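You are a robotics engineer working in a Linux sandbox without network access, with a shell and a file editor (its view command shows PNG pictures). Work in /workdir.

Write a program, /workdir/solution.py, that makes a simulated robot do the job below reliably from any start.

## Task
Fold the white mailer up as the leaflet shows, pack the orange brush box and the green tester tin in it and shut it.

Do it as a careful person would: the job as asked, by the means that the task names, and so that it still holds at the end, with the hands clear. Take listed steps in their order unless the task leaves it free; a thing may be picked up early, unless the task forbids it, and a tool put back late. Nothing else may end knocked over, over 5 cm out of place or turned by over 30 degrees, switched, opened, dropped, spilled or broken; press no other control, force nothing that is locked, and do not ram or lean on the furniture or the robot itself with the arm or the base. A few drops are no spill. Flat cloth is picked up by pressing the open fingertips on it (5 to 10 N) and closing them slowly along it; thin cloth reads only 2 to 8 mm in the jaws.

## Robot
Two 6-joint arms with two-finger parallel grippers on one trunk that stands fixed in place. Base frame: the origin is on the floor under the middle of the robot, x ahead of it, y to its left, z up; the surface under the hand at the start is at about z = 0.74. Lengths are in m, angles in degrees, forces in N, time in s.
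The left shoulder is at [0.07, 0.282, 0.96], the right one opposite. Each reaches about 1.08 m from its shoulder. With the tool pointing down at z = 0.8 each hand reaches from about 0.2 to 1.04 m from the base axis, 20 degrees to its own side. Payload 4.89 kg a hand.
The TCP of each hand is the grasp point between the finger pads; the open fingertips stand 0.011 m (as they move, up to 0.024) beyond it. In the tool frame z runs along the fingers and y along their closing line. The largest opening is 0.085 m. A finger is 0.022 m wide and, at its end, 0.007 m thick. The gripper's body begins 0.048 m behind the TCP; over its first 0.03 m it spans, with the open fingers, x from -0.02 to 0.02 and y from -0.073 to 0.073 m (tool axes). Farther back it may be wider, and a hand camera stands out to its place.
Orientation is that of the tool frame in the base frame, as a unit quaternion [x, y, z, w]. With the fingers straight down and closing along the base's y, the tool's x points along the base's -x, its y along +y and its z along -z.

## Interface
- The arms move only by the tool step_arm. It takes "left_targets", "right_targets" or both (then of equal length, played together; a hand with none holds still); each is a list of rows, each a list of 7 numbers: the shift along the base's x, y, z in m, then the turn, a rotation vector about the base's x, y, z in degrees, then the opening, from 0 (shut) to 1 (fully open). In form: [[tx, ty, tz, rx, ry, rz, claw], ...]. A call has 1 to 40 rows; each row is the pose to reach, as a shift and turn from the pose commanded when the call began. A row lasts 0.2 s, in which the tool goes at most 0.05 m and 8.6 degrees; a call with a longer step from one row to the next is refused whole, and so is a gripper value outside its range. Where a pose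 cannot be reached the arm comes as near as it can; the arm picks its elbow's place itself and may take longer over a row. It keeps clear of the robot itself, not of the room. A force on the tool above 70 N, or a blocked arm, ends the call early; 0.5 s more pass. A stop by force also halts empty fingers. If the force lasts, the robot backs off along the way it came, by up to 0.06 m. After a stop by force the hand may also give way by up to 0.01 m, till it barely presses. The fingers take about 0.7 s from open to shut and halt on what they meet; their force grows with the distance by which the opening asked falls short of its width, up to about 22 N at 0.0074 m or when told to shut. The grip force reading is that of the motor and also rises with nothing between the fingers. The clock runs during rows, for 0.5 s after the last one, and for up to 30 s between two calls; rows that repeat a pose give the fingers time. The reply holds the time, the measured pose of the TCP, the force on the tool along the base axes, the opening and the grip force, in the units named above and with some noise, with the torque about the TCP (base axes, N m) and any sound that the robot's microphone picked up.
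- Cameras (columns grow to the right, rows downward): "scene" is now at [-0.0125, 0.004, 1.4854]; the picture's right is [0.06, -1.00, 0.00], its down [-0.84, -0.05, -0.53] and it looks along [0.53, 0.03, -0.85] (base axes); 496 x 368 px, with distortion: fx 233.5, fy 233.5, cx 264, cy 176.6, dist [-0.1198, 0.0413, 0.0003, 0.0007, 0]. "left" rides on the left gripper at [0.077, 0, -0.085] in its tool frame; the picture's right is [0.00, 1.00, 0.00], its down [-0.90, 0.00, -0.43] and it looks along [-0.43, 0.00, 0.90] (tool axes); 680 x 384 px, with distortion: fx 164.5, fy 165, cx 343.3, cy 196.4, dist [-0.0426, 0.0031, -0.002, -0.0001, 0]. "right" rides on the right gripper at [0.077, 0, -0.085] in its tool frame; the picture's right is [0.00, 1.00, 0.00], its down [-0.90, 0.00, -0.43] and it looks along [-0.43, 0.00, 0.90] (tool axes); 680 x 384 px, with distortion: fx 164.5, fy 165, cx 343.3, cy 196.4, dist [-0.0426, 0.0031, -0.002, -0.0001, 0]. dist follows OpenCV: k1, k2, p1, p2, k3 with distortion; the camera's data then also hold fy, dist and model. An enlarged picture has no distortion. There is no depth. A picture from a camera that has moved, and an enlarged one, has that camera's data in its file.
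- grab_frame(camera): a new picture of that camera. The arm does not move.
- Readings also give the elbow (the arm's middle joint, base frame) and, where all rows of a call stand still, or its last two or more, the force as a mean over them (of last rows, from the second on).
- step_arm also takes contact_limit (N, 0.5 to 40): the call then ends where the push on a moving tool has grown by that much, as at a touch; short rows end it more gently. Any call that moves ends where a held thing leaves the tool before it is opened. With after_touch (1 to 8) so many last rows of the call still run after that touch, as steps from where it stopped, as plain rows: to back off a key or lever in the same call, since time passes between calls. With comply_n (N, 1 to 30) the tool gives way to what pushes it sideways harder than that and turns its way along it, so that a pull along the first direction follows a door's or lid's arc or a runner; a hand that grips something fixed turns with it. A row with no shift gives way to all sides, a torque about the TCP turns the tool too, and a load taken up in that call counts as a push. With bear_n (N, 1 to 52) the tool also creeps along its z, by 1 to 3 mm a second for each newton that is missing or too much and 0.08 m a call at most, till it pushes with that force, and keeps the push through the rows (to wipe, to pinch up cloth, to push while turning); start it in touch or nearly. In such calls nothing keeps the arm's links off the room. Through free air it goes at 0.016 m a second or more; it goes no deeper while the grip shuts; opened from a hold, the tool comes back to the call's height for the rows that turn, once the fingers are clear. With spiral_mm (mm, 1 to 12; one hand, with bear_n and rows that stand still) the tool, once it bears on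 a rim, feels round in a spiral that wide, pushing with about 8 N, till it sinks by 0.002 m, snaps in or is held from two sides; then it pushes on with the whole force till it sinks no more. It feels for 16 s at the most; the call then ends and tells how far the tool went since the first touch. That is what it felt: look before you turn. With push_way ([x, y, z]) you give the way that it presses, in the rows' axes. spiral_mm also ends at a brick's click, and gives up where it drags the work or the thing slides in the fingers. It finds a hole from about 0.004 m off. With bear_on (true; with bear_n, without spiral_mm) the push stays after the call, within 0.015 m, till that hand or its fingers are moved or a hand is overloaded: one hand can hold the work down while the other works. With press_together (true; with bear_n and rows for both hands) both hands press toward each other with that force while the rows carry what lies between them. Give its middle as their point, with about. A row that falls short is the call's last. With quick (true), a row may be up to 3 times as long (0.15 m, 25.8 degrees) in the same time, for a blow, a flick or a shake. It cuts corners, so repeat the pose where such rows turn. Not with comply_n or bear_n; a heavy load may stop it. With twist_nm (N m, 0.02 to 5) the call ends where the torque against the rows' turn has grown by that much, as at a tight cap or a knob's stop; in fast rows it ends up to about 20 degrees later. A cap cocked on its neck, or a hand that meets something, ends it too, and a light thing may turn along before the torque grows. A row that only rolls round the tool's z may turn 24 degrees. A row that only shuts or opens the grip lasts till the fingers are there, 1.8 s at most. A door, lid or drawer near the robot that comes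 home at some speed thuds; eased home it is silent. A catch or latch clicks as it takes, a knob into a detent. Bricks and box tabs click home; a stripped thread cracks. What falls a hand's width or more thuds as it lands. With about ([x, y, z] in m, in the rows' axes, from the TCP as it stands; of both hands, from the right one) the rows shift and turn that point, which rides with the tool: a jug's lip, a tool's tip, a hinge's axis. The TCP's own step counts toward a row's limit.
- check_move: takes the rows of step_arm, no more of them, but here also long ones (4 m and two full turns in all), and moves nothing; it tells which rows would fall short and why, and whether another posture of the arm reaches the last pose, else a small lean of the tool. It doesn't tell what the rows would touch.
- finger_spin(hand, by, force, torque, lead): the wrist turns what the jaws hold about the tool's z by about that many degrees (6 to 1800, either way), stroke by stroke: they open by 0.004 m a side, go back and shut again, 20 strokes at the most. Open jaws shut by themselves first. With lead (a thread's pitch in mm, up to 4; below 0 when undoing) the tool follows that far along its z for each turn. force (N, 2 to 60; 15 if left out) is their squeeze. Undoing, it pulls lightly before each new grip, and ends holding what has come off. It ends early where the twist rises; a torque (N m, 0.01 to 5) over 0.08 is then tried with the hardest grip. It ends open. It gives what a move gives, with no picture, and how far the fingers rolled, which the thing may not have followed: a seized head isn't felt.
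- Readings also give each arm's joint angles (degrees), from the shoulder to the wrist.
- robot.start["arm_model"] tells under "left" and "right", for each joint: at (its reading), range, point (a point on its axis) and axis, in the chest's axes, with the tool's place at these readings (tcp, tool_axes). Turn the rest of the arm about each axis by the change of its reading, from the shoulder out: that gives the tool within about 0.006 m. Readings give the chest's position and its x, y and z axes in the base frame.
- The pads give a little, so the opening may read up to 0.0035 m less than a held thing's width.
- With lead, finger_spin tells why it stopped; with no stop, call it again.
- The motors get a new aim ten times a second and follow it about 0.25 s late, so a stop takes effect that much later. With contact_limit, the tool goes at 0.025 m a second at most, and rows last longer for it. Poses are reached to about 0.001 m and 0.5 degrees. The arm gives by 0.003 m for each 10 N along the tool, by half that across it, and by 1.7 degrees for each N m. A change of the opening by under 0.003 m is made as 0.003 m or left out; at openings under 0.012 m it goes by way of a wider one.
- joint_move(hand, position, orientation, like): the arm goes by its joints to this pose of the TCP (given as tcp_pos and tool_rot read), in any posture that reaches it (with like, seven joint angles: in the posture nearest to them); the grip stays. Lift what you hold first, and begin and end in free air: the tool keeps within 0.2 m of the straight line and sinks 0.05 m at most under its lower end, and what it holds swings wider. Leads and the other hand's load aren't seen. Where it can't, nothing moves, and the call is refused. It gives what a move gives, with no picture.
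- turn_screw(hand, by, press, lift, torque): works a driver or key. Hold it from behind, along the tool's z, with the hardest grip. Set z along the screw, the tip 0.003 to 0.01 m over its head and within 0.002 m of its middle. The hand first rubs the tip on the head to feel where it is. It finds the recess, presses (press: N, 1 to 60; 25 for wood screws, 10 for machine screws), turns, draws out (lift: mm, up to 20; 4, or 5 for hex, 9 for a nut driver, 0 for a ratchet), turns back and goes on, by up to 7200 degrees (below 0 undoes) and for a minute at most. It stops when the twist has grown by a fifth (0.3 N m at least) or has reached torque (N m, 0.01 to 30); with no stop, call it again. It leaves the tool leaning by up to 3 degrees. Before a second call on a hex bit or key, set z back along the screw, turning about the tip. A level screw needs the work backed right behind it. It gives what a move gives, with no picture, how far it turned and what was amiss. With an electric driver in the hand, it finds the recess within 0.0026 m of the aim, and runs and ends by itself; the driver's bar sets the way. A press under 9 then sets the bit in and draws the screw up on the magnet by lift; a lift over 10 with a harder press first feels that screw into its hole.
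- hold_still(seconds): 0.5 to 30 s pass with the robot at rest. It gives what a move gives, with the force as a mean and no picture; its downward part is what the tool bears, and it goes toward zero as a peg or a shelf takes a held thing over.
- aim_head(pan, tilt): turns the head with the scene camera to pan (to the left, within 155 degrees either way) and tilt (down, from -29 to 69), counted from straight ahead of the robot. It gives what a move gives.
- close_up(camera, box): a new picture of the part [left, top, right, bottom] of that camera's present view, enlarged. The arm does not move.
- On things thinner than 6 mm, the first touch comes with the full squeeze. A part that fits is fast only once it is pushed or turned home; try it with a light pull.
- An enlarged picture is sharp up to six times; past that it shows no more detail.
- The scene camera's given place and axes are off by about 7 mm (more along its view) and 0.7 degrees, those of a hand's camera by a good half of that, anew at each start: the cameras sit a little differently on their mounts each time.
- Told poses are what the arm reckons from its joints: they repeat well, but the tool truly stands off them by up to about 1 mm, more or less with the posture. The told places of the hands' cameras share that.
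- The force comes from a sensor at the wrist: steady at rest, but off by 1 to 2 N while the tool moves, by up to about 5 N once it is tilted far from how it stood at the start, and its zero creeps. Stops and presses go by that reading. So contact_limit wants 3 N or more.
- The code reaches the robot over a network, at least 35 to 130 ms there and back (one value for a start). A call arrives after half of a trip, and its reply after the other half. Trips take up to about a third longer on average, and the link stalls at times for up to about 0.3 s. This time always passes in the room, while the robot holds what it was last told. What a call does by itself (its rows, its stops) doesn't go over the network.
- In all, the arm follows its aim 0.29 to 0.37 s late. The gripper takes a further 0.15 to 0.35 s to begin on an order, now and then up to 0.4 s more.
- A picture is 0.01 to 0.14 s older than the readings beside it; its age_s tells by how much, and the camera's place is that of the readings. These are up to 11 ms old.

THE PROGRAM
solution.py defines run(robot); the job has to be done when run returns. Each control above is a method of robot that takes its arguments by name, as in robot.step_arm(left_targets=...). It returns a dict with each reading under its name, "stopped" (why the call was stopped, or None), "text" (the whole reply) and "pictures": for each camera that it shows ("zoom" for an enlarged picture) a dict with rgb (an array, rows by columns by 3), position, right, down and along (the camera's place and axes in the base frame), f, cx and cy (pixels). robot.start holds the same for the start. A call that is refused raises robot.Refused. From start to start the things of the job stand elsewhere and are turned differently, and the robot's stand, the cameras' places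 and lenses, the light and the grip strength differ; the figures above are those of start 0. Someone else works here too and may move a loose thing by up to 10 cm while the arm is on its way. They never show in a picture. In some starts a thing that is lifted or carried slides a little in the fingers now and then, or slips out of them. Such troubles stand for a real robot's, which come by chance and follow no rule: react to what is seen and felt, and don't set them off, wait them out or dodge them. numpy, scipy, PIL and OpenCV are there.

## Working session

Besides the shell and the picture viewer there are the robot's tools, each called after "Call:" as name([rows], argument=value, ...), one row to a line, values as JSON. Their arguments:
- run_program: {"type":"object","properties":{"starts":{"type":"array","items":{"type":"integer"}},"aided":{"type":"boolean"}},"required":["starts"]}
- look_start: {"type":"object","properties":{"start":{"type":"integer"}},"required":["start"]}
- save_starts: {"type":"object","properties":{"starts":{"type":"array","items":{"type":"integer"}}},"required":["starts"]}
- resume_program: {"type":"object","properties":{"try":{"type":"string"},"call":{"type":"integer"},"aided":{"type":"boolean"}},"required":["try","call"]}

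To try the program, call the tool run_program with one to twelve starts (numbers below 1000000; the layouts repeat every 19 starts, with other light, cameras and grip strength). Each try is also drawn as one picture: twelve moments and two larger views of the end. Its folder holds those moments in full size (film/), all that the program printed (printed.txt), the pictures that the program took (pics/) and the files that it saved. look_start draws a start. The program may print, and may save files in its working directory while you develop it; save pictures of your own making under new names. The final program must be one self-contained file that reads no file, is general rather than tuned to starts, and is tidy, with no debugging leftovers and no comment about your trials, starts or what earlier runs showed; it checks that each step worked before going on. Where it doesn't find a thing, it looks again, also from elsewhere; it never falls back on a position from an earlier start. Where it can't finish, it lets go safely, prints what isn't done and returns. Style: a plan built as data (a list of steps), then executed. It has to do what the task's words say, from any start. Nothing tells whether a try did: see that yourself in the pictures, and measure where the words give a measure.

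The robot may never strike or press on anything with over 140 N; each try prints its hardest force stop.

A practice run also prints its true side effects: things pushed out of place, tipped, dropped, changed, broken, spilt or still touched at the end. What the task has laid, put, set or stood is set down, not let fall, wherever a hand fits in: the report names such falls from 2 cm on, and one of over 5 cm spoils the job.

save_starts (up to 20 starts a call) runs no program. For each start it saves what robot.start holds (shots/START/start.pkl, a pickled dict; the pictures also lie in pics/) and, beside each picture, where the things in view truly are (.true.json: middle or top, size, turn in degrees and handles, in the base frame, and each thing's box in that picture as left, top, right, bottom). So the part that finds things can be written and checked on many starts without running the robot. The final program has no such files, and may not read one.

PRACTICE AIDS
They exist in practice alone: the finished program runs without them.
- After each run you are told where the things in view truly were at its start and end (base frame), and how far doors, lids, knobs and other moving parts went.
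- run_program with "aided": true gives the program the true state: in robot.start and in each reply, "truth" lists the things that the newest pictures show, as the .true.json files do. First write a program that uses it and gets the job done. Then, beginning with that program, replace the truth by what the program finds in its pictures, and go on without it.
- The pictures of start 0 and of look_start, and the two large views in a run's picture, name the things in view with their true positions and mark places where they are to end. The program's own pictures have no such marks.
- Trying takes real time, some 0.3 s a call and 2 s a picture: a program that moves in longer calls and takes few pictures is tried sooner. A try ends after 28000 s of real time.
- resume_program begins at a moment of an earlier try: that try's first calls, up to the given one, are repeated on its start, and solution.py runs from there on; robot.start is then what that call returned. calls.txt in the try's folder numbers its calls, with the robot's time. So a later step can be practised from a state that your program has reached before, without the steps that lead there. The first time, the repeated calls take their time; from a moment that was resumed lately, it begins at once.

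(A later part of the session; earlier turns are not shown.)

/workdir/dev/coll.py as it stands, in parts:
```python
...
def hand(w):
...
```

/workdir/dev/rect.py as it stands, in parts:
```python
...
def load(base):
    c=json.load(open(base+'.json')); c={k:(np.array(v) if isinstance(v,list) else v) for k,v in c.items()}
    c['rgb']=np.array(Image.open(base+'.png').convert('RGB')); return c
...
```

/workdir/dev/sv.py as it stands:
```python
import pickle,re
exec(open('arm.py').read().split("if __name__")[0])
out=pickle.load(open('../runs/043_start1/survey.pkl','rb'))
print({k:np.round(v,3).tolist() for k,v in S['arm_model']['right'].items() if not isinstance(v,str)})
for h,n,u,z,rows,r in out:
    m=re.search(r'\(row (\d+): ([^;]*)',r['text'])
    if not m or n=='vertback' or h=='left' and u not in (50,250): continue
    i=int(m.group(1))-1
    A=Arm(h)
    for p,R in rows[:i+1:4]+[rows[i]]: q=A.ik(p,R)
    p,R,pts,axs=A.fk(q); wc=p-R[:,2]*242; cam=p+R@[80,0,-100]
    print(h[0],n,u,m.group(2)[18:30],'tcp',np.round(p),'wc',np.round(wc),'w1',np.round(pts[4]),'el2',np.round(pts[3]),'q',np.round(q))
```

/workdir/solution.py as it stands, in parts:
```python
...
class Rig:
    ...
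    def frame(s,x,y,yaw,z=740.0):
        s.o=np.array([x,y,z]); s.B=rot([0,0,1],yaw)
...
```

```bash
cd /workdir/dev; sed -i "s/^print({k.*/print(S['arm_model']['right']); print(S.keys())/" sv.py; python3 sv.py
```

```text
{'at': [3.42, 20.54, 0.0, 83.67, 104.19, 89.99, 3.4], 'range': [[-170.0, 170.0], [-95.0, 112.0], [0.0, 0.0], [2.0, 164.0], [-66.0, 273.0], [-170.0, 170.0], [-175.0, 175.0]], 'point': [[0.06, -0.42, 0.0], [0.0518, -0.2822, 0.0], [0.0518, -0.2822, 0.0], [0.2084, -0.4041, 0.398], [0.5878, -0.3815, 0.3017], [0.5802, -0.2547, 0.3017], [0.68, -0.2487, 0.2017]], 'axis': [[0.0, 0.0, 1.0], [-0.0596, 0.9982, 0.0], [0.0, 0.0, 0.0], [-0.0596, 0.9982, 0.0], [0.0596, -0.9982, 0.0], [-0.9982, -0.0596, 0.0003], [-0.0004, 0.0002, -1.0]], 'slides': [False, False, False, False, False, False, False], 'tcp': [0.6799, -0.2487, 0.0596], 'tool_axes': [[-1.0, -0.0003, 0.0004], [-0.0003, 1.0, 0.0002], [-0.0004, 0.0002, -1.0]]}
dict_keys(['stopped', 'text', 'time', 'left_tcp_pos', 'left_tool_rot', 'left_force', 'left_moment', 'left_opening', 'left_grasp_force', 'left_joint angles', 'left_elbow', 'right_tcp_pos', 'right_tool_rot', 'right_force', 'right_moment', 'right_opening', 'right_grasp_force', 'right_joint angles', 'right_elbow', 'chest position', 'chest axes', 'head pan, tilt', 'pictures', 'arm_model'])
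r vert 250  the robot's tcp [ 260. -250.  774.] wc [ 260. -250. 1016.] w1 [ 161. -267. 1016.] el2 [ 183. -392. 1016.] q [ 10.  -1. 161. 160.  90.  10.]
r vert0 -150  the robot's tcp [210. 150. 774.] wc [ 210.  150. 1016.] w1 [ 163.   62. 1016.] el2 [ 276.    2. 1016.] q [ 62.  32. 109. 141.  90. -28.]
r vert0 -50  the robot's tcp [210.  50. 774.] wc [ 210.   50. 1016.] w1 [ 155.  -33. 1016.] el2 [ 261. -103. 1016.] q [ 57.  23. 125. 148.  90. -33.]
r vert0 50  the robot's tcp [210. -50. 774.] wc [ 210.  -50. 1016.] w1 [ 143. -125. 1016.] el2 [ 238. -209. 1016.] q [ 48.  15. 140. 155.  90. -42.]
r vert0 150  the robot's tcp [ 210. -150.  774.] wc [ 210. -150. 1016.] w1 [ 128. -208. 1016.] el2 [ 202. -311. 1016.] q [ 35.   5. 154. 159.  90. -55.]
r vert0 250  the robot's tcp [ 260. -250.  774.] wc [ 260. -250. 1016.] w1 [ 161. -267. 1016.] el2 [ 183. -392. 1016.] q [ 10.  -1. 161. 160.  90. -80.]
r grip15 -150  the robot's tcp [220. 144. 773.] wc [ 220.   81. 1007.] w1 [168.  -1. 985.] el2 [275. -69. 985.] q [ 58.  31. 120. 163.  82. -32.]
r grip15 -50  the robot's tcp [220.  44. 773.] wc [ 220.  -19. 1007.] w1 [157. -94. 987.] el2 [ 255. -175.  987.] q [ 50.  23. 135. 170.  80. -39.]
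r grip15 50  the robot's tcp [220. -56. 773.] wc [ 220. -119. 1007.] w1 [ 143. -181.  991.] el2 [ 223. -280.  991.] q [ 39.  16. 150. 175.  78. -50.]
r grip15 150  the robot's tcp [ 240. -156.  773.] wc [ 240. -219. 1007.] w1 [ 145. -250.  999.] el2 [ 186. -371.  999.] q [ 18.   7. 161. 173.  76. -71.]
r grip15 250  the robot's tcp [ 310. -256.  773.] wc [ 310. -319. 1007.] w1 [ 211. -305. 1011.] el2 [ 194. -431. 1011.] q [ -8.   2. 160. 160.  75. -98.]
r grip25 -150  the robot's tcp [230. 140. 772.] wc [230.  37. 991.] w1 [175. -38. 956.] el2 [ 277. -113.  956.] q [ 54.  32. 125. 178.  76. -34.]
r grip25 -50  the robot's tcp [230.  40. 772.] wc [230. -63. 991.] w1 [ 163. -129.  960.] el2 [ 252. -220.  960.] q [ 45.  26. 141. 185.  73. -42.]
r grip25 50  the robot's tcp [230. -60. 772.] wc [ 230. -163.  991.] w1 [ 146. -212.  968.] el2 [ 212. -321.  968.] q [ 31.  20. 155. 189.  69. -57.]
r grip25 150  the robot's tcp [ 280. -160.  772.] wc [ 280. -263.  991.] w1 [ 181. -273.  987.] el2 [ 194. -399.  987.] q [  6.  12. 161. 176.  65. -83.]
r grip25 250  the robot's tcp [ 320. -260.  772.] wc [ 320. -363.  991.] w1 [ 226. -332. 1005.] el2 [ 187. -453. 1005.] q [ -18.    4.  161.  157.   66. -109.]
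r lid45 50  the robot's tcp [260. -67. 857.] wc [ 260. -238. 1028.] w1 [ 165. -259. 1007.] el2 [ 192. -383. 1007.] q [ 13.   4. 160. 176.  46. -73.]
r lid45 150  the robot's tcp [ 300. -167.  857.] wc [ 300. -338. 1028.] w1 [ 205. -316. 1050.] el2 [ 176. -440. 1050.] q [ -13.  -15.  160.  132.   46. -108.]
r lid45 250  the robot's tcp [ 290. -267.  857.] wc [ 290. -438. 1028.] w1 [ 226. -384. 1082.] el2 [ 144. -481. 1082.] q [ -40.  -27.  158.   98.   57. -140.]
r ear40 50  the robot's tcp [250. -66. 769.] wc [ 250. -221.  954.] w1 [ 157. -250.  930.] el2 [ 195. -371.  930.] q [ 17.  35. 160. 208.  52.  22.]
r ear40 150  the robot's tcp [ 320. -166.  769.] wc [ 320. -321.  954.] w1 [ 222. -307.  966.] el2 [ 204. -433.  966.] q [ -8.  21. 160. 174.  50. -10.]
r ear40 250  the robot's tcp [ 330. -266.  769.] wc [ 330. -421.  954.] w1 [ 250. -375.  993.] el2 [ 187. -485.  993.] q [-30.  10. 160. 147.  56. -37.]
r w50 -150  the robot's tcp [230. 131. 766.] wc [230. -54. 921.] w1 [ 177. -108.  856.] el2 [ 268. -197.  856.] q [ 46.  47. 134. 222.  58.  58.]
r w50 -50  the robot's tcp [180.  31. 766.] wc [ 180. -154.  921.] w1 [ 117. -204.  862.] el2 [ 196. -303.  862.] q [ 38.  52. 151. 240.  53.  51.]
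r w50 50  the robot's tcp [270. -69. 766.] wc [ 270. -254.  921.] w1 [ 173. -268.  904.] el2 [ 191. -394.  904.] q [  8.  46. 160. 216.  41.  13.]
r w50 150  the robot's tcp [ 320. -169.  766.] wc [ 320. -354.  921.] w1 [ 228. -328.  952.] el2 [ 194. -450.  952.] q [-16.  26. 161. 170.  42. -24.]
r w50 250  the robot's tcp [ 320. -269.  766.] wc [ 320. -454.  921.] w1 [ 257. -404.  980.] el2 [ 178. -504.  980.] q [-38.  15. 160. 138.  53. -51.]
r fwd20 -150  the robot's tcp [182. 150. 773.] wc [  99.  150. 1000.] w1 [ 69.  55. 989.] el2 [190.  17. 989.] q [ 73.  34. 112. 152. 109.  71.]
r fwd20 -50  the robot's tcp [182.  50. 773.] wc [  99.   50. 1000.] w1 [ 63. -42. 987.] el2 [181. -88. 987.] q [ 69.  26. 129. 162. 109.  68.]
r fwd20 50  the robot's tcp [182. -50. 773.] wc [  99.  -50. 1000.] w1 [  54. -138.  984.] el2 [ 167. -196.  984.] q [ 63.  19. 145. 174. 108.  61.]
r fwd20 150  the robot's tcp [ 212. -150.  773.] wc [ 129. -150. 1000.] w1 [  63. -221.  976.] el2 [ 156. -308.  976.] q [ 47.  17. 160. 190. 104.  45.]
r fwd20 250  the robot's tcp [ 362. -250.  773.] wc [ 279. -250. 1000.] w1 [ 186. -265.  966.] el2 [ 206. -390.  966.] q [  9.  20. 160. 200.  93.   8.]
r wedge -150  the robot's tcp [260. 128. 760.] wc [260. -91. 863.] w1 [ 213. -129.  783.] el2 [ 292. -228.  783.] q [ 38.  61. 130. 243.  45. 152.]
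r wedge -50  the robot's tcp [290.  28. 760.] wc [ 290. -191.  863.] w1 [ 215. -219.  803.] el2 [ 259. -338.  803.] q [ 20.  62. 142. 241.  32. 131.]
r wedge 50  the robot's tcp [320. -72. 760.] wc [ 320. -291.  863.] w1 [ 220. -289.  867.] el2 [ 218. -416.  867.] q [ -1.  53. 155. 205.  25.  87.]
r wedge 150  the robot's tcp [ 310. -172.  760.] wc [ 310. -391.  863.] w1 [ 244. -360.  931.] el2 [ 189. -474.  930.] q [-26.  35. 160. 152.  35.  41.]
r wedge 250  the robot's tcp [ 290. -272.  760.] wc [ 290. -491.  863.] w1 [ 258. -451.  948.] el2 [ 159. -531.  948.] q [-51.  27. 159. 128.  55.  19.]
r back35 -150  the robot's tcp [192. 143. 770.] wc [312.  74. 968.] w1 [247.  -1. 981.] el2 [343. -85. 981.] q [  49.   33.  115.  141.   56. -103.]
r back35 -50  the robot's tcp [192.  43. 770.] wc [312. -26. 968.] w1 [238. -90. 991.] el2 [ 321. -186.  991.] q [  41.   25.  129.  141.   57. -113.]
r back35 50  the robot's tcp [192. -57. 770.] wc [ 312. -126.  968.] w1 [ 230. -172. 1002.] el2 [ 292. -283. 1002.] q [  29.   17.  141.  139.   61. -126.]
r back35 150  the robot's tcp [ 192. -157.  770.] wc [ 312. -226.  968.] w1 [ 225. -246. 1014.] el2 [ 253. -370. 1014.] q [  13.    8.  151.  132.   67. -143.]
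r back35 250  the robot's tcp [ 192. -257.  770.] wc [ 312. -326.  968.] w1 [ 230. -313. 1023.] el2 [ 209. -438. 1023.] q [ -10.   -0.  158.  124.   78. -163.]
r wing 50  the robot's tcp [306. -64. 853.] wc [ 162. -208.  985.] w1 [ 114. -236.  902.] el2 [ 176. -346.  902.] q [ 30.  46. 159. 261.  77.  81.]
r wing 150  the robot's tcp [ 426. -164.  853.] wc [ 282. -308.  985.] w1 [ 211. -301.  915.] el2 [ 198. -427.  915.] q [ -6.  41. 160. 245.  49.  56.]
r wing 250  the robot's tcp [ 466. -264.  853.] wc [ 322. -408.  985.] w1 [ 242. -365.  944.] el2 [ 182. -477.  944.] q [-28.  30. 161. 216.  37.  29.]
l vert 250  the robot's tcp [260. 250. 774.] wc [ 260.  250. 1016.] w1 [ 161.  267. 1016.] el2 [ 183.  392. 1016.] q [ 10.  -1. 161. 160.  90.  10.]
l vert0 50  the robot's tcp [210.  50. 774.] wc [ 210.   50. 1016.] w1 [ 144.  125. 1016.] el2 [ 238.  209. 1016.] q [ 48.  15. 140. 155.  90. -42.]
l vert0 250  the robot's tcp [260. 250. 774.] wc [ 260.  250. 1016.] w1 [ 161.  267. 1016.] el2 [ 183.  392. 1016.] q [ 10.  -1. 161. 160.  90. -80.]
l grip15 50  the robot's tcp [220.  56. 773.] wc [ 220.  119. 1007.] w1 [143. 181. 991.] el2 [223. 280. 991.] q [ 39.  16. 150. 175.  78. -50.]
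l grip15 250  the robot's tcp [310. 256. 773.] wc [ 310.  319. 1007.] w1 [ 211.  305. 1011.] el2 [ 194.  431. 1011.] q [ -8.   2. 160. 160.  75. -98.]
l grip25 50  the robot's tcp [230.  60. 772.] wc [230. 163. 991.] w1 [147. 212. 968.] el2 [212. 321. 968.] q [ 31.  20. 155. 189.  69. -57.]
l grip25 250  the robot's tcp [320. 260. 772.] wc [320. 363. 991.] w1 [ 226.  332. 1005.] el2 [ 187.  453. 1005.] q [ -18.    4.  161.  157.   66. -109.]
l lid45 50  the robot's tcp [260.  67. 857.] wc [ 260.  238. 1028.] w1 [ 165.  260. 1007.] el2 [ 192.  383. 1007.] q [ 13.   4. 160. 176.  46. -73.]
l lid45 250  the robot's tcp [290. 267. 857.] wc [ 290.  438. 1028.] w1 [ 226.  384. 1082.] el2 [ 144.  481. 1082.] q [ -40.  -27.  158.   98.   57. -140.]
l ear40 50  the robot's tcp [250.  66. 769.] wc [250. 221. 954.] w1 [157. 250. 930.] el2 [195. 371. 930.] q [ 17.  35. 160. 209.  52.  22.]
l ear40 250  the robot's tcp [330. 266. 769.] wc [330. 421. 954.] w1 [250. 375. 993.] el2 [187. 485. 993.] q [-30.  10. 160. 147.  56. -37.]
l w50 50  the robot's tcp [270.  69. 766.] wc [270. 254. 921.] w1 [172. 268. 904.] el2 [191. 394. 904.] q [  8.  46. 160. 216.  41.  13.]
l w50 250  the robot's tcp [320. 269. 766.] wc [320. 454. 921.] w1 [257. 404. 980.] el2 [178. 504. 980.] q [-38.  15. 160. 138.  53. -51.]
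l fwd20 50  the robot's tcp [182.  50. 773.] wc [  99.   50. 1000.] w1 [ 54. 138. 984.] el2 [167. 196. 984.] q [ 63.  19. 145. 174. 108.  61.]
l fwd20 250  the robot's tcp [362. 250. 773.] wc [ 279.  250. 1000.] w1 [186. 265. 966.] el2 [206. 390. 966.] q [  9.  20. 160. 200.  93.   8.]
l wedge 50  the robot's tcp [320.  72. 760.] wc [320. 291. 863.] w1 [220. 289. 867.] el2 [218. 416. 867.] q [ -1.  53. 155. 205.  25.  87.]
l wedge 250  the robot's tcp [290. 272. 760.] wc [290. 491. 863.] w1 [258. 451. 948.] el2 [159. 531. 948.] q [-51.  27. 159. 128.  55.  19.]
l back35 50  the robot's tcp [192.  57. 770.] wc [312. 126. 968.] w1 [ 230.  172. 1002.] el2 [ 292.  283. 1002.] q [  29.   17.  141.  139.   61. -126.]
l back35 250  the robot's tcp [192. 257. 770.] wc [312. 326. 968.] w1 [ 230.  313. 1023.] el2 [ 209.  438. 1023.] q [ -10.   -0.  158.  124.   78. -163.]
l wing 50  the robot's tcp [306.  64. 853.] wc [162. 208. 985.] w1 [114. 236. 902.] el2 [176. 346. 902.] q [ 30.  46. 159. 261.  77.  81.]
l wing 250  the robot's tcp [466. 264. 853.] wc [322. 408. 985.] w1 [242. 365. 944.] el2 [182. 477. 944.] q [-28.  30. 162. 216.  37.  29.]
```

```bash
cd /workdir/dev; python3 - <<'E'
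import json,pickle,numpy as np
for i in range(19):
    T={t['name']:t for c in ('left','right','scene') for t in json.load(open('../shots/%d/pics/000_%s.true.json'%(i,c)))['things']}
    S=pickle.load(open('../shots/%d/start.pkl'%i,'rb'))
    m=T['white mailer']; c=S['pictures']['scene']
    print(i,m['size'],m['foot_top_z'],T['green tester tin']['size'],T.get('orange brush box',{}).get('size'),'L',np.round(S['left_tcp_pos'],2),'R',np.round(S['right_tcp_pos'],2),S['head pan, tilt'],np.round(c['position'],2),round(c['f']),c['rgb'].shape[:2],round(S['pictures']['left']['f']),S['pictures']['left']['rgb'].shape[:2],np.round(S['chest position'],2)[2], np.round(S['left_tool_rot'],1))
print(S['pictures']['scene'].keys())
from PIL import Image
ims=[Image.open('../shots/%d/pics/000_%s.png'%(i,c)).convert('RGB') for i,c in ((14,'scene'),(14,'left'),(5,'scene'),(5,'left'))]
M=Image.new('RGB',(496+680,768))
for k,im in enumerate(ims): M.paste(im,(496*(k%2),384*(k//2)))
M.save('../pics/m.png')
E
```

```text
0 [0.171, 0.107, 0.002] [0.74, 0.742] [0.054, 0.054, 0.017] [0.115, 0.034, 0.016] L [0.65 0.33 1.01] R [ 0.57 -0.18  1.03] [3.2, 57.7] [-0.01  0.    1.49] 234 (368, 496) 164 (384, 680) 0.96 [0. 1. 0. 0.]
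1 [0.171, 0.107, 0.002] [0.74, 0.742] [0.054, 0.054, 0.017] [0.115, 0.034, 0.016] L [0.7  0.4  1.06] R [ 0.68 -0.25  1.02] [0.5, 54.5] [-0.01  0.    1.49] 290 (368, 496) 164 (384, 680) 0.96 [0. 1. 0. 0.]
2 [0.171, 0.107, 0.002] [0.74, 0.742] [0.054, 0.054, 0.017] [0.115, 0.034, 0.016] L [0.55 0.38 1.07] R [ 0.57 -0.18  1.04] [9.5, 57.9] [-0.01  0.01  1.49] 253 (368, 496) 164 (384, 680) 0.96 [0. 1. 0. 0.]
3 [0.171, 0.107, 0.002] [0.74, 0.742] [0.054, 0.054, 0.017] [0.115, 0.034, 0.016] L [0.52 0.22 1.03] R [ 0.56 -0.24  1.06] [-8.7, 62.7] [-0.02 -0.01  1.48] 223 (368, 496) 164 (384, 680) 0.96 [0. 1. 0. 0.]
4 [0.171, 0.107, 0.002] [0.74, 0.742] [0.054, 0.054, 0.017] [0.115, 0.034, 0.016] L [0.52 0.21 1.07] R [ 0.5  -0.26  1.06] [3.7, 53.7] [-0.01  0.    1.49] 302 (368, 496) 164 (384, 680) 0.96 [0. 1. 0. 0.]
5 [0.171, 0.107, 0.002] [0.74, 0.742] [0.054, 0.054, 0.017] [0.115, 0.034, 0.016] L [0.53 0.37 1.  ] R [ 0.53 -0.17  1.01] [9.1, 58.1] [-0.01  0.01  1.48] 289 (368, 496) 164 (384, 680) 0.96 [0. 1. 0. 0.]
6 [0.171, 0.107, 0.002] [0.74, 0.742] [0.054, 0.054, 0.017] [0.115, 0.034, 0.016] L [0.63 0.27 1.02] R [ 0.52 -0.22  1.05] [-3.2, 59.7] [-0.02 -0.    1.48] 302 (368, 496) 164 (384, 680) 0.96 [0. 1. 0. 0.]
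7 [0.171, 0.107, 0.002] [0.74, 0.742] [0.054, 0.054, 0.017] [0.115, 0.034, 0.016] L [0.69 0.25 1.02] R [ 0.64 -0.28  1.05] [-14.6, 61.8] [-0.02 -0.02  1.48] 225 (368, 496) 164 (384, 680) 0.96 [0. 1. 0. 0.]
8 [0.171, 0.107, 0.002] [0.74, 0.742] [0.054, 0.054, 0.017] [0.115, 0.034, 0.016] L [0.55 0.25 0.99] R [ 0.6  -0.27  1.07] [-3.9, 53.9] [-0.01 -0.01  1.49] 253 (368, 496) 164 (384, 680) 0.96 [ 0.  1. -0.  0.]
9 [0.171, 0.107, 0.002] [0.74, 0.742] [0.054, 0.054, 0.017] [0.115, 0.034, 0.016] L [0.6  0.19 1.07] R [ 0.63 -0.31  1.05] [0.6, 53.1] [-0.01  0.    1.49] 270 (368, 496) 164 (384, 680) 0.96 [0. 1. 0. 0.]
10 [0.171, 0.107, 0.002] [0.74, 0.742] [0.054, 0.054, 0.017] [0.115, 0.034, 0.016] L [0.63 0.2  1.02] R [ 0.65 -0.4   1.07] [-8.9, 56.9] [-0.01 -0.01  1.49] 235 (368, 496) 164 (384, 680) 0.96 [0. 1. 0. 0.]
11 [0.171, 0.107, 0.002] [0.74, 0.742] [0.054, 0.054, 0.017] [0.115, 0.034, 0.016] L [0.52 0.2  1.07] R [ 0.66 -0.23  1.04] [-8.4, 55.7] [-0.01 -0.01  1.49] 251 (368, 496) 164 (384, 680) 0.96 [0. 1. 0. 0.]
12 [0.171, 0.107, 0.002] [0.74, 0.742] [0.054, 0.054, 0.017] [0.115, 0.034, 0.016] L [0.58 0.37 0.99] R [ 0.55 -0.12  1.06] [2.6, 55.4] [-0.01  0.    1.49] 262 (368, 496) 164 (384, 680) 0.96 [ 0.  1. -0. -0.]
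13 [0.171, 0.107, 0.002] [0.74, 0.742] [0.054, 0.054, 0.017] [0.115, 0.034, 0.016] L [0.6  0.18 1.05] R [ 0.53 -0.18  1.05] [-1.7, 54.6] [-0.01 -0.    1.49] 276 (368, 496) 164 (384, 680) 0.96 [0. 1. 0. 0.]
14 [0.171, 0.107, 0.002] [0.74, 0.742] [0.054, 0.054, 0.017] [0.115, 0.034, 0.016] L [0.61 0.34 1.07] R [ 0.54 -0.16  1.05] [-4.2, 48.4] [-0.   -0.01  1.5 ] 234 (368, 496) 164 (384, 680) 0.96 [0. 1. 0. 0.]
15 [0.171, 0.107, 0.002] [0.74, 0.742] [0.054, 0.054, 0.017] [0.115, 0.034, 0.016] L [0.56 0.35 0.98] R [ 0.68 -0.13  0.97] [4.2, 62.0] [-0.02  0.    1.48] 232 (368, 496) 164 (384, 680) 0.96 [0. 1. 0. 0.]
16 [0.171, 0.107, 0.002] [0.74, 0.742] [0.054, 0.054, 0.017] [0.115, 0.034, 0.016] L [0.65 0.05 0.98] R [ 0.49 -0.52  1.07] [-13.4, 56.8] [-0.01 -0.02  1.49] 217 (368, 496) 164 (384, 680) 0.96 [0. 1. 0. 0.]
17 [0.171, 0.107, 0.002] [0.74, 0.742] [0.054, 0.054, 0.017] [0.115, 0.034, 0.016] L [0.67 0.17 0.98] R [ 0.68 -0.32  0.98] [-10.8, 52.8] [-0.01 -0.01  1.49] 236 (368, 496) 164 (384, 680) 0.96 [-0.  1.  0. -0.]
18 [0.171, 0.107, 0.002] [0.74, 0.742] [0.054, 0.054, 0.017] [0.115, 0.034, 0.016] L [0.61 0.14 1.04] R [ 0.55 -0.36  0.99] [-7.7, 57.1] [-0.01 -0.01  1.49] 266 (368, 496) 164 (384, 680) 0.96 [0. 1. 0. 0.]
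dict_keys(['position', 'right', 'down', 'along', 'f', 'cx', 'cy', 'fy', 'dist', 'model', 'age_s', 'rgb'])
```

View /workdir/pics/m.png

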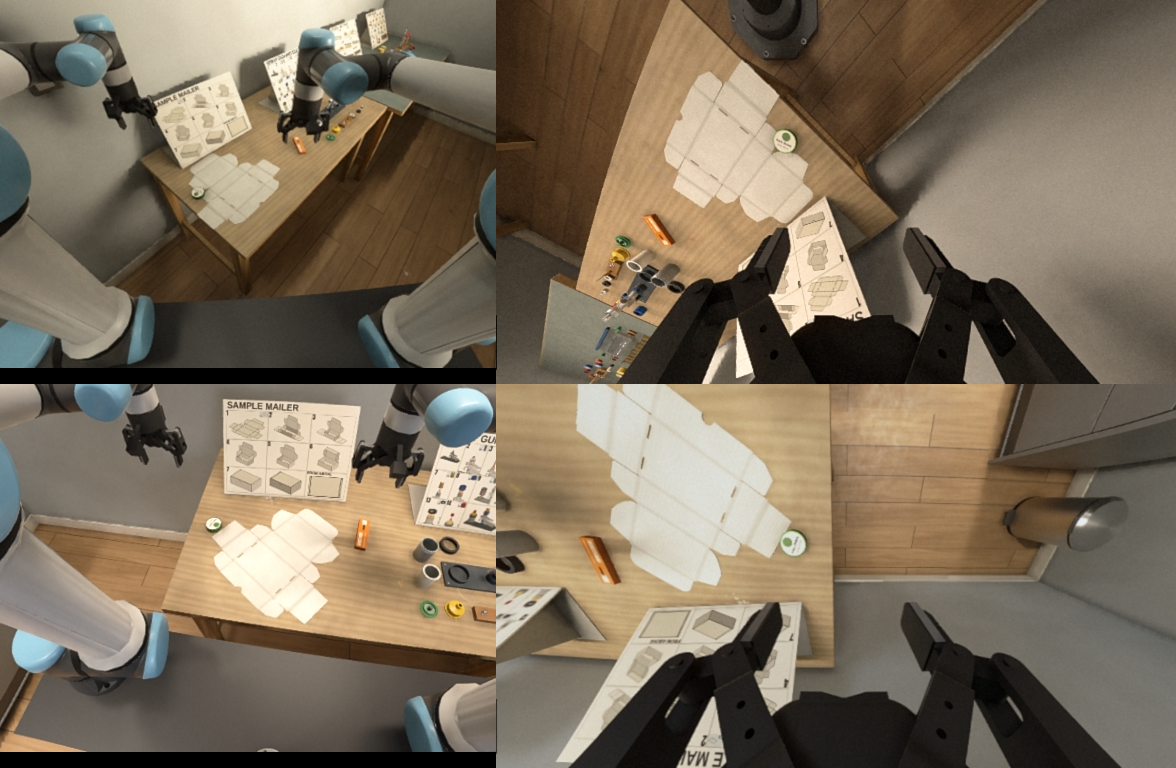

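```bash
cd /workdir/dev; python3 - <<'E'
import glob,json,os
from PIL import Image,ImageDraw
fs=[]
for r in ('019','020','024','033','039','042'):
    f=sorted(glob.glob('../runs/%s*/pics/*zoom*.png'%r)); fs.append(f[-1]); print(f[-1],Image.open(f[-1]).size,len(f))
print(json.load(open(fs[0][:-4]+'.json')), os.listdir(os.path.dirname(fs[0]))[-6:])
M=Image.new('RGB',(1500,2*372))
for k,f in enumerate(fs): M.paste(Image.open(f).convert('RGB').resize((500,372),Image.LANCZOS),(500*(k%3),372*(k//3)))
M.save('../pics/m.png')
E
```

```text
../runs/019_start1/pics/077_zoom.png (496, 369) 12
../runs/020_start1/pics/078_zoom.png (496, 369) 11
../runs/024_start1/pics/157_zoom.png (496, 369) 19
../runs/033_start1/pics/236_zoom.png (496, 369) 8
../runs/039_start1/pics/350_zoom.png (496, 369) 10
../runs/042_start1/pics/426_zoom.png (496, 369) 9
{'position': [-0.0088, 0.0006, 1.4897], 'right': [0.0083, -1.0, 0.0], 'down': [-0.8137, -0.0067, -0.5813], 'along': [0.5813, 0.0048, -0.8137], 'f': 810.4, 'cx': 280.2, 'cy': 161.6, 'age_s': 0.049} ['049_zoom.png', '077_zoom.png', '077_zoom.json', '067_zoom.json', '026_zoom.png', '000_right.json']
```

View /workdir/pics/m.png

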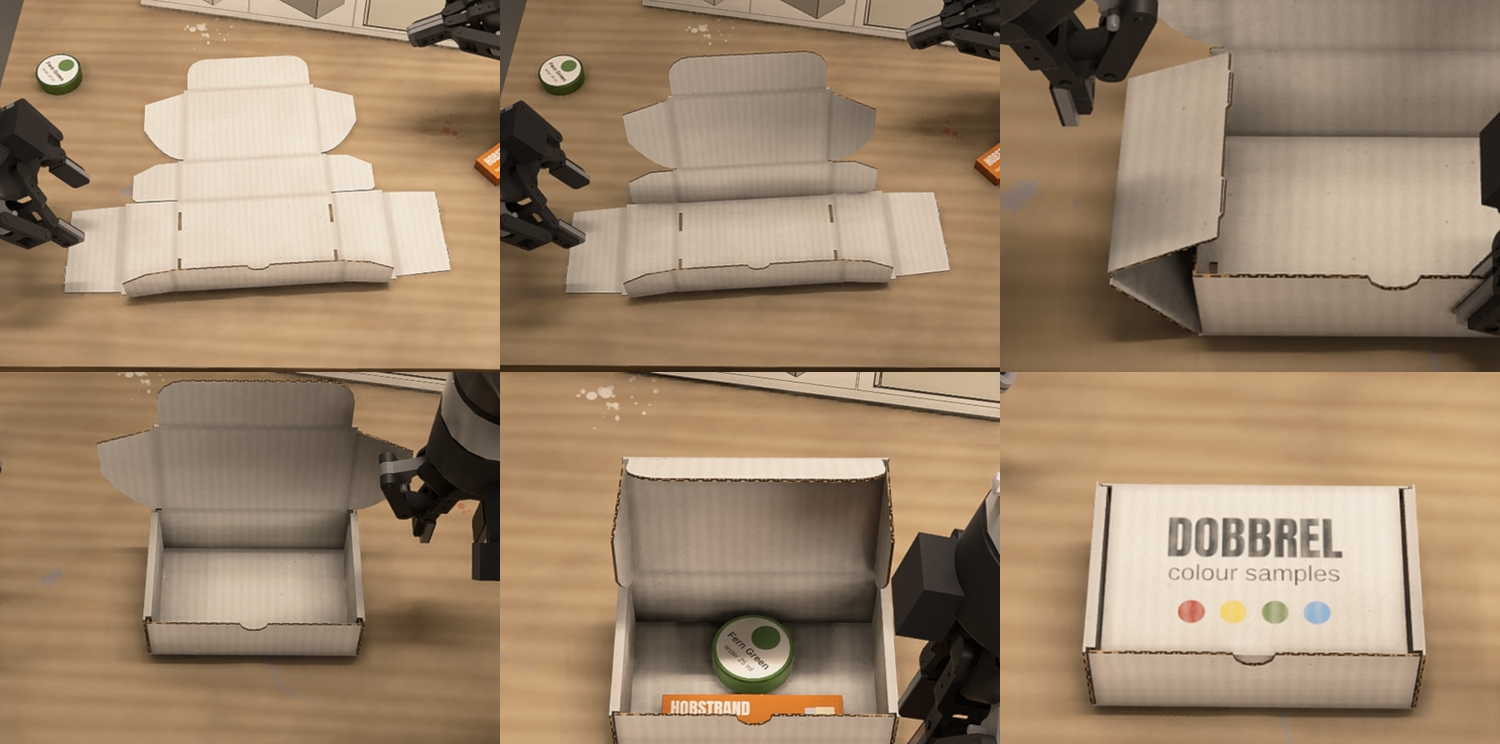

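```bash
mkdir -p /workdir/src && cd /workdir/src && cat > a_geo.py <<'E'
"""Folds the white mailer, packs the brush box and the tester tin in it, and shuts it.

Lengths are in mm, angles in degrees, forces in N. Work on the mailer is written in its own
frame: the origin is on the table under the middle of its floor, u points to its right as seen
from its front, v toward its lid and z up.
"""
import math
from collections import namedtuple
from functools import partial

import cv2
import numpy as np
from scipy import ndimage
from scipy.spatial.transform import Rotation

HANDS = ("left", "right")
SIDE = {"left": -1, "right": 1}
OTHER = {"left": "right", "right": "left"}
U, V, Z = np.eye(3)


class Trouble(Exception):
    """Something kept a step from going as planned."""


# ---------------------------------------------------------------- geometry

def unit(vector):
    vector = np.asarray(vector, float)
    return vector / np.linalg.norm(vector, axis=-1, keepdims=True)


def cos(angle):
    return np.cos(np.radians(angle))


def sin(angle):
    return np.sin(np.radians(angle))


def wrap(angle, period=360):
    return (angle + period / 2) % period - period / 2


def rot(axis, angle):
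    x, y, z = unit(axis)
    cross = np.array([[0, -z, y], [z, 0, -x], [-y, x, 0]])
    return np.eye(3) + sin(angle) * cross + (1 - cos(angle)) * cross @ cross


def turn_between(start, end):
    return Rotation.from_matrix(end @ start.T).as_rotvec(degrees=True)


def tool(lean_u=0, lean_v=0, camera=-90):
    """Axes of a downward tool with its camera at that azimuth, leant toward +u, then toward +v."""
    side = np.array([cos(camera), sin(camera), 0])
    return rot(U, -lean_v) @ rot(V, lean_u) @ np.column_stack([side, np.cross(-Z, side), -Z])


def tip_reach(opening):
    """How far the fingertips stand beyond the TCP."""
    return math.sqrt(57.5 ** 2 - (opening / 2 - 5.7) ** 2) - 33


class Pose:
    """The point midway between the fingertips, the tool's axes and the opening."""

    def __init__(self, tip, axes, opening=0):
        self.tip, self.axes, self.opening = np.array(tip, float), axes, float(opening)

    def by(self, u=0, v=0, z=0):
        return Pose(self.tip + (u, v, z), self.axes, self.opening)

    def at_height(self, z):
        return self.by(z=z - self.tip[2])

    def opened(self, opening):
        return Pose(self.tip, self.axes, opening)

    def back(self, distance):
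        return self.by(*-distance * self.axes[:, 2])

    def turned(self, axis, angle, about):
        turn = rot(axis, angle)
        return Pose(about + turn @ (self.tip - about), turn @ self.axes, self.opening)

    def of(self, hand):
        """This pose of the right hand as it is, or mirrored for the left hand."""
        flip = np.array([SIDE[hand], 1, 1])
        return Pose(self.tip * flip, flip[:, None] * self.axes * (1, SIDE[hand], 1), self.opening)

    def toward(self, other, share):
        turn = Rotation.from_rotvec(share * turn_between(self.axes, other.axes), degrees=True)
        return Pose(self.tip + share * (other.tip - self.tip), turn.as_matrix() @ self.axes,
                    self.opening + share * (other.opening - self.opening))

    @property
    def tcp(self):
        return self.tip - tip_reach(self.opening) * self.axes[:, 2]


class Frame:
    """A level frame on the table; yaw is the heading of its u axis in the base frame."""

    def __init__(self, x, y, yaw, z):
        self.origin, self.yaw, self.axes = np.array([x, y, z], float), float(yaw), rot(Z, yaw)

    @property
    def place(self):
        return np.array([*self.origin[:2], self.yaw])

    def to_base(self, points):
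        return self.origin + np.asarray(points, float) @ self.axes.T

    def from_base(self, points):
        return (np.asarray(points, float) - self.origin) @ self.axes

    def pose_to_base(self, pose):
        return Pose(self.to_base(pose.tip), self.axes @ pose.axes, pose.opening)

    def pose_from_base(self, pose):
        return Pose(self.from_base(pose.tip), self.axes.T @ pose.axes, pose.opening)

E
cat > b_arms.py <<'E'

# ---------------------------------------------------------------- the arms

FULL_OPENING = 85
TRAVEL_HEIGHT = 235


class Arms:
    """Moves the hands along poses that are given in self.frame."""

    def __init__(self, robot, table):
        self.robot, self.reading = robot, robot.start
        self.frame = Frame(0, 0, -90, table)
        self.aims = {hand: self.measured(hand) for hand in HANDS}
        self.clicks = 0

    def take(self, reply):
        self.reading = reply
        self.clicks += sum(line.count("click") for line in reply["text"].splitlines() if "heard" in line)
        return reply

    def opening(self, hand):
        return min(FULL_OPENING, 1000 * self.reading[hand + "_opening"])

    def measured(self, hand):
        axes = Rotation.from_quat(self.reading[hand + "_tool_rot"]).as_matrix()
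        tcp, opening = 1000 * np.array(self.reading[hand + "_tcp_pos"]), self.opening(hand)
        return Pose(tcp + tip_reach(opening) * axes[:, 2], axes, opening)

    def at(self, hand):
        """The pose that the hand was last sent to."""
        return self.frame.pose_from_base(self.aims[hand])

    def felt(self, hand):
        """The pose that the hand has."""
        return self.frame.pose_from_base(self.measured(hand))

    def adopt(self, hand):
        """Count further moves from where the hand is, keeping the opening asked."""
        real, asked = self.measured(hand), self.aims[hand].opening
        self.aims[hand] = Pose(real.tcp + tip_reach(asked) * real.axes[:, 2], real.axes, asked)

    def rows(self, hand, path, step, turn):
        rows, last = [], self.aims[hand]
        for pose in map(self.frame.pose_to_base, path):
            length = max(np.linalg.norm(pose.tip - last.tip), np.linalg.norm(pose.tcp - last.tcp))
            angle = np.linalg.norm(turn_between(last.axes, pose.axes))
            count = math.ceil(max(length / step, angle / turn, 0.5) - 1e-6)
            rows += [last.toward(pose, (i + 1) / count) for i in range(count)]
            last = pose
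        return rows

    def targets(self, hand, rows):
        start = self.aims[hand]
        return [[*map(float, (row.tcp - start.tcp) / 1000), *map(float, turn_between(start.axes, row.axes)),
                 float(np.clip(row.opening / FULL_OPENING, 0, 1))] for row in rows]

    def move(self, hand, *path, step=30, turn=8, loaded=False, **options):
        """Go along the path. Tells whether a touch that was asked for ended the move."""
        rows = self.rows(hand, path, step, turn)
        for _ in range(len(rows) // 20 + 5):
            targets = self.targets(hand, rows[:40])
            while max(np.linalg.norm(target[3:6]) for target in targets) > 150:
                targets.pop()
            sent = rows[:len(targets)]
            stopped = self.take(self.robot.step_arm(**{hand + "_targets": targets}, **options))["stopped"]
            self.aims[hand] = sent[-1]
            if stopped:
                gaps = [np.linalg.norm(row.tcp - self.measured(hand).tcp) for row in sent]
                self.aims[hand] = sent[int(np.argmin(gaps))]
                self.adopt(hand)
                if "as much as was asked" in stopped:
                    return True
                if loaded or "held thing" not in stopped:
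                    raise Trouble(f"the {hand} hand was stopped: {stopped}")
                rows = rows[int(np.argmin(gaps)):]
                continue
            if "bear_n" in options:
                self.adopt(hand)
            rows = rows[len(sent):]
            if not rows:
                return False
        raise Trouble(f"the {hand} hand was stopped again and again")

    def travel(self, hand, *path, **options):
        """Go through free air and make sure that the hand has arrived."""
        for _ in range(3):
            self.move(hand, *path, **options)
            self.adopt(hand)
            if np.linalg.norm(self.at(hand).tip - path[-1].tip) < 2.5:
                return
            path = path[-1:]
        raise Trouble(f"the {hand} hand does not reach its place")

    def jaws(self, hand, opening, rows=4):
        """Open or shut the fingers where they are; gives the opening that they come to."""
        self.move(hand, *[self.at(hand).opened(opening)] * rows)
        return self.opening(hand)

    def bear(self, hand, force, way, *path, **options):
        """Push that hard along way, where the hand is or while it follows the path."""
        way = [float(part) for part in self.frame.axes @ way]
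        self.move(hand, *(path or [self.at(hand)] * 8), bear_n=force, push_way=way, **options)

    def wait(self, seconds):
        self.take(self.robot.hold_still(seconds=seconds))

    def come(self, hand, *path, **options):
        """From the hand's resting place, come down from above to the first pose and go on."""
        self.travel(hand, path[0].at_height(max(TRAVEL_HEIGHT, path[0].tip[2])), *path, **options)

    def rest(self, hand):
        """Go up, and to the side where the hand hides nothing from the head."""
        aside = Pose([400, -360 * SIDE[hand], self.frame.origin[2] + TRAVEL_HEIGHT], tool(camera=180), FULL_OPENING)
        here = self.at(hand)
        self.travel(hand, here.at_height(max(TRAVEL_HEIGHT, here.tip[2])), self.frame.pose_from_base(aside), step=45)

E
cat > x_collect.py <<'E'
import pickle
def run(robot):
    g=Arms(robot,740); D={}
    def keep(k,r):
        D[k]=(dict(next(iter(r['pictures'].values()))),r.get('truth'),{a:b for a,b in r.items() if a not in('pictures','truth')}); return r
    for h in HANDS: g.rest(h)
    g.take(robot.aim_head(pan=0,tilt=56))
    r=keep('scene',robot.grab_frame(camera='scene')); T={t['name']:t for t in r['truth']}
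    cam=r['pictures']['scene']; m=T['white mailer']; F=Frame(m['centre'][0]*1000,m['centre'][1]*1000,m['yaw'],740)
    def zoom(c,size):
        q=np.array(c)/1000-cam['position']; z=q@cam['along']; u=cam['cx']+cam['f']*(q@cam['right'])/z; v=cam['cy']+cam['f']*(q@cam['down'])/z
        hw=size/1000/z*cam['f']
        return robot.close_up(camera='scene',box=[int(max(0,u-hw)),int(max(0,v-hw*.74)),int(min(496,u+hw)),int(min(368,v+hw*.74))])
    c=F.to_base([0,60,0])
    keep('wide',zoom([470,-40,740],520)); keep('zoom',zoom(c,290)); keep('tight',zoom(F.to_base([0,0,0]),150))
    for h in HANDS:
        for i,(az,z) in enumerate(((0,200),(-70,110),(0,110),(70,110))):
            P=g.frame.pose_from_base(Pose(c+[0,0,z],tool(camera=180+az),85))
            if i==0: g.come(h,P,P)
            else: g.travel(h,P,P)
            keep((h,i),robot.grab_frame(camera=h))
        g.rest(h)
    keep('zoom2',zoom(c,290))
    pickle.dump(D,open('data.pkl','wb'))
E
cat > mk.sh <<'E'
#!/bin/bash
cd /workdir/src; cat "$@" > ../solution.py; python3 -m py_compile ../solution.py
E
chmod +x mk.sh; ./mk.sh a_geo.py b_arms.py x_collect.py
```

```text
(no output)
```

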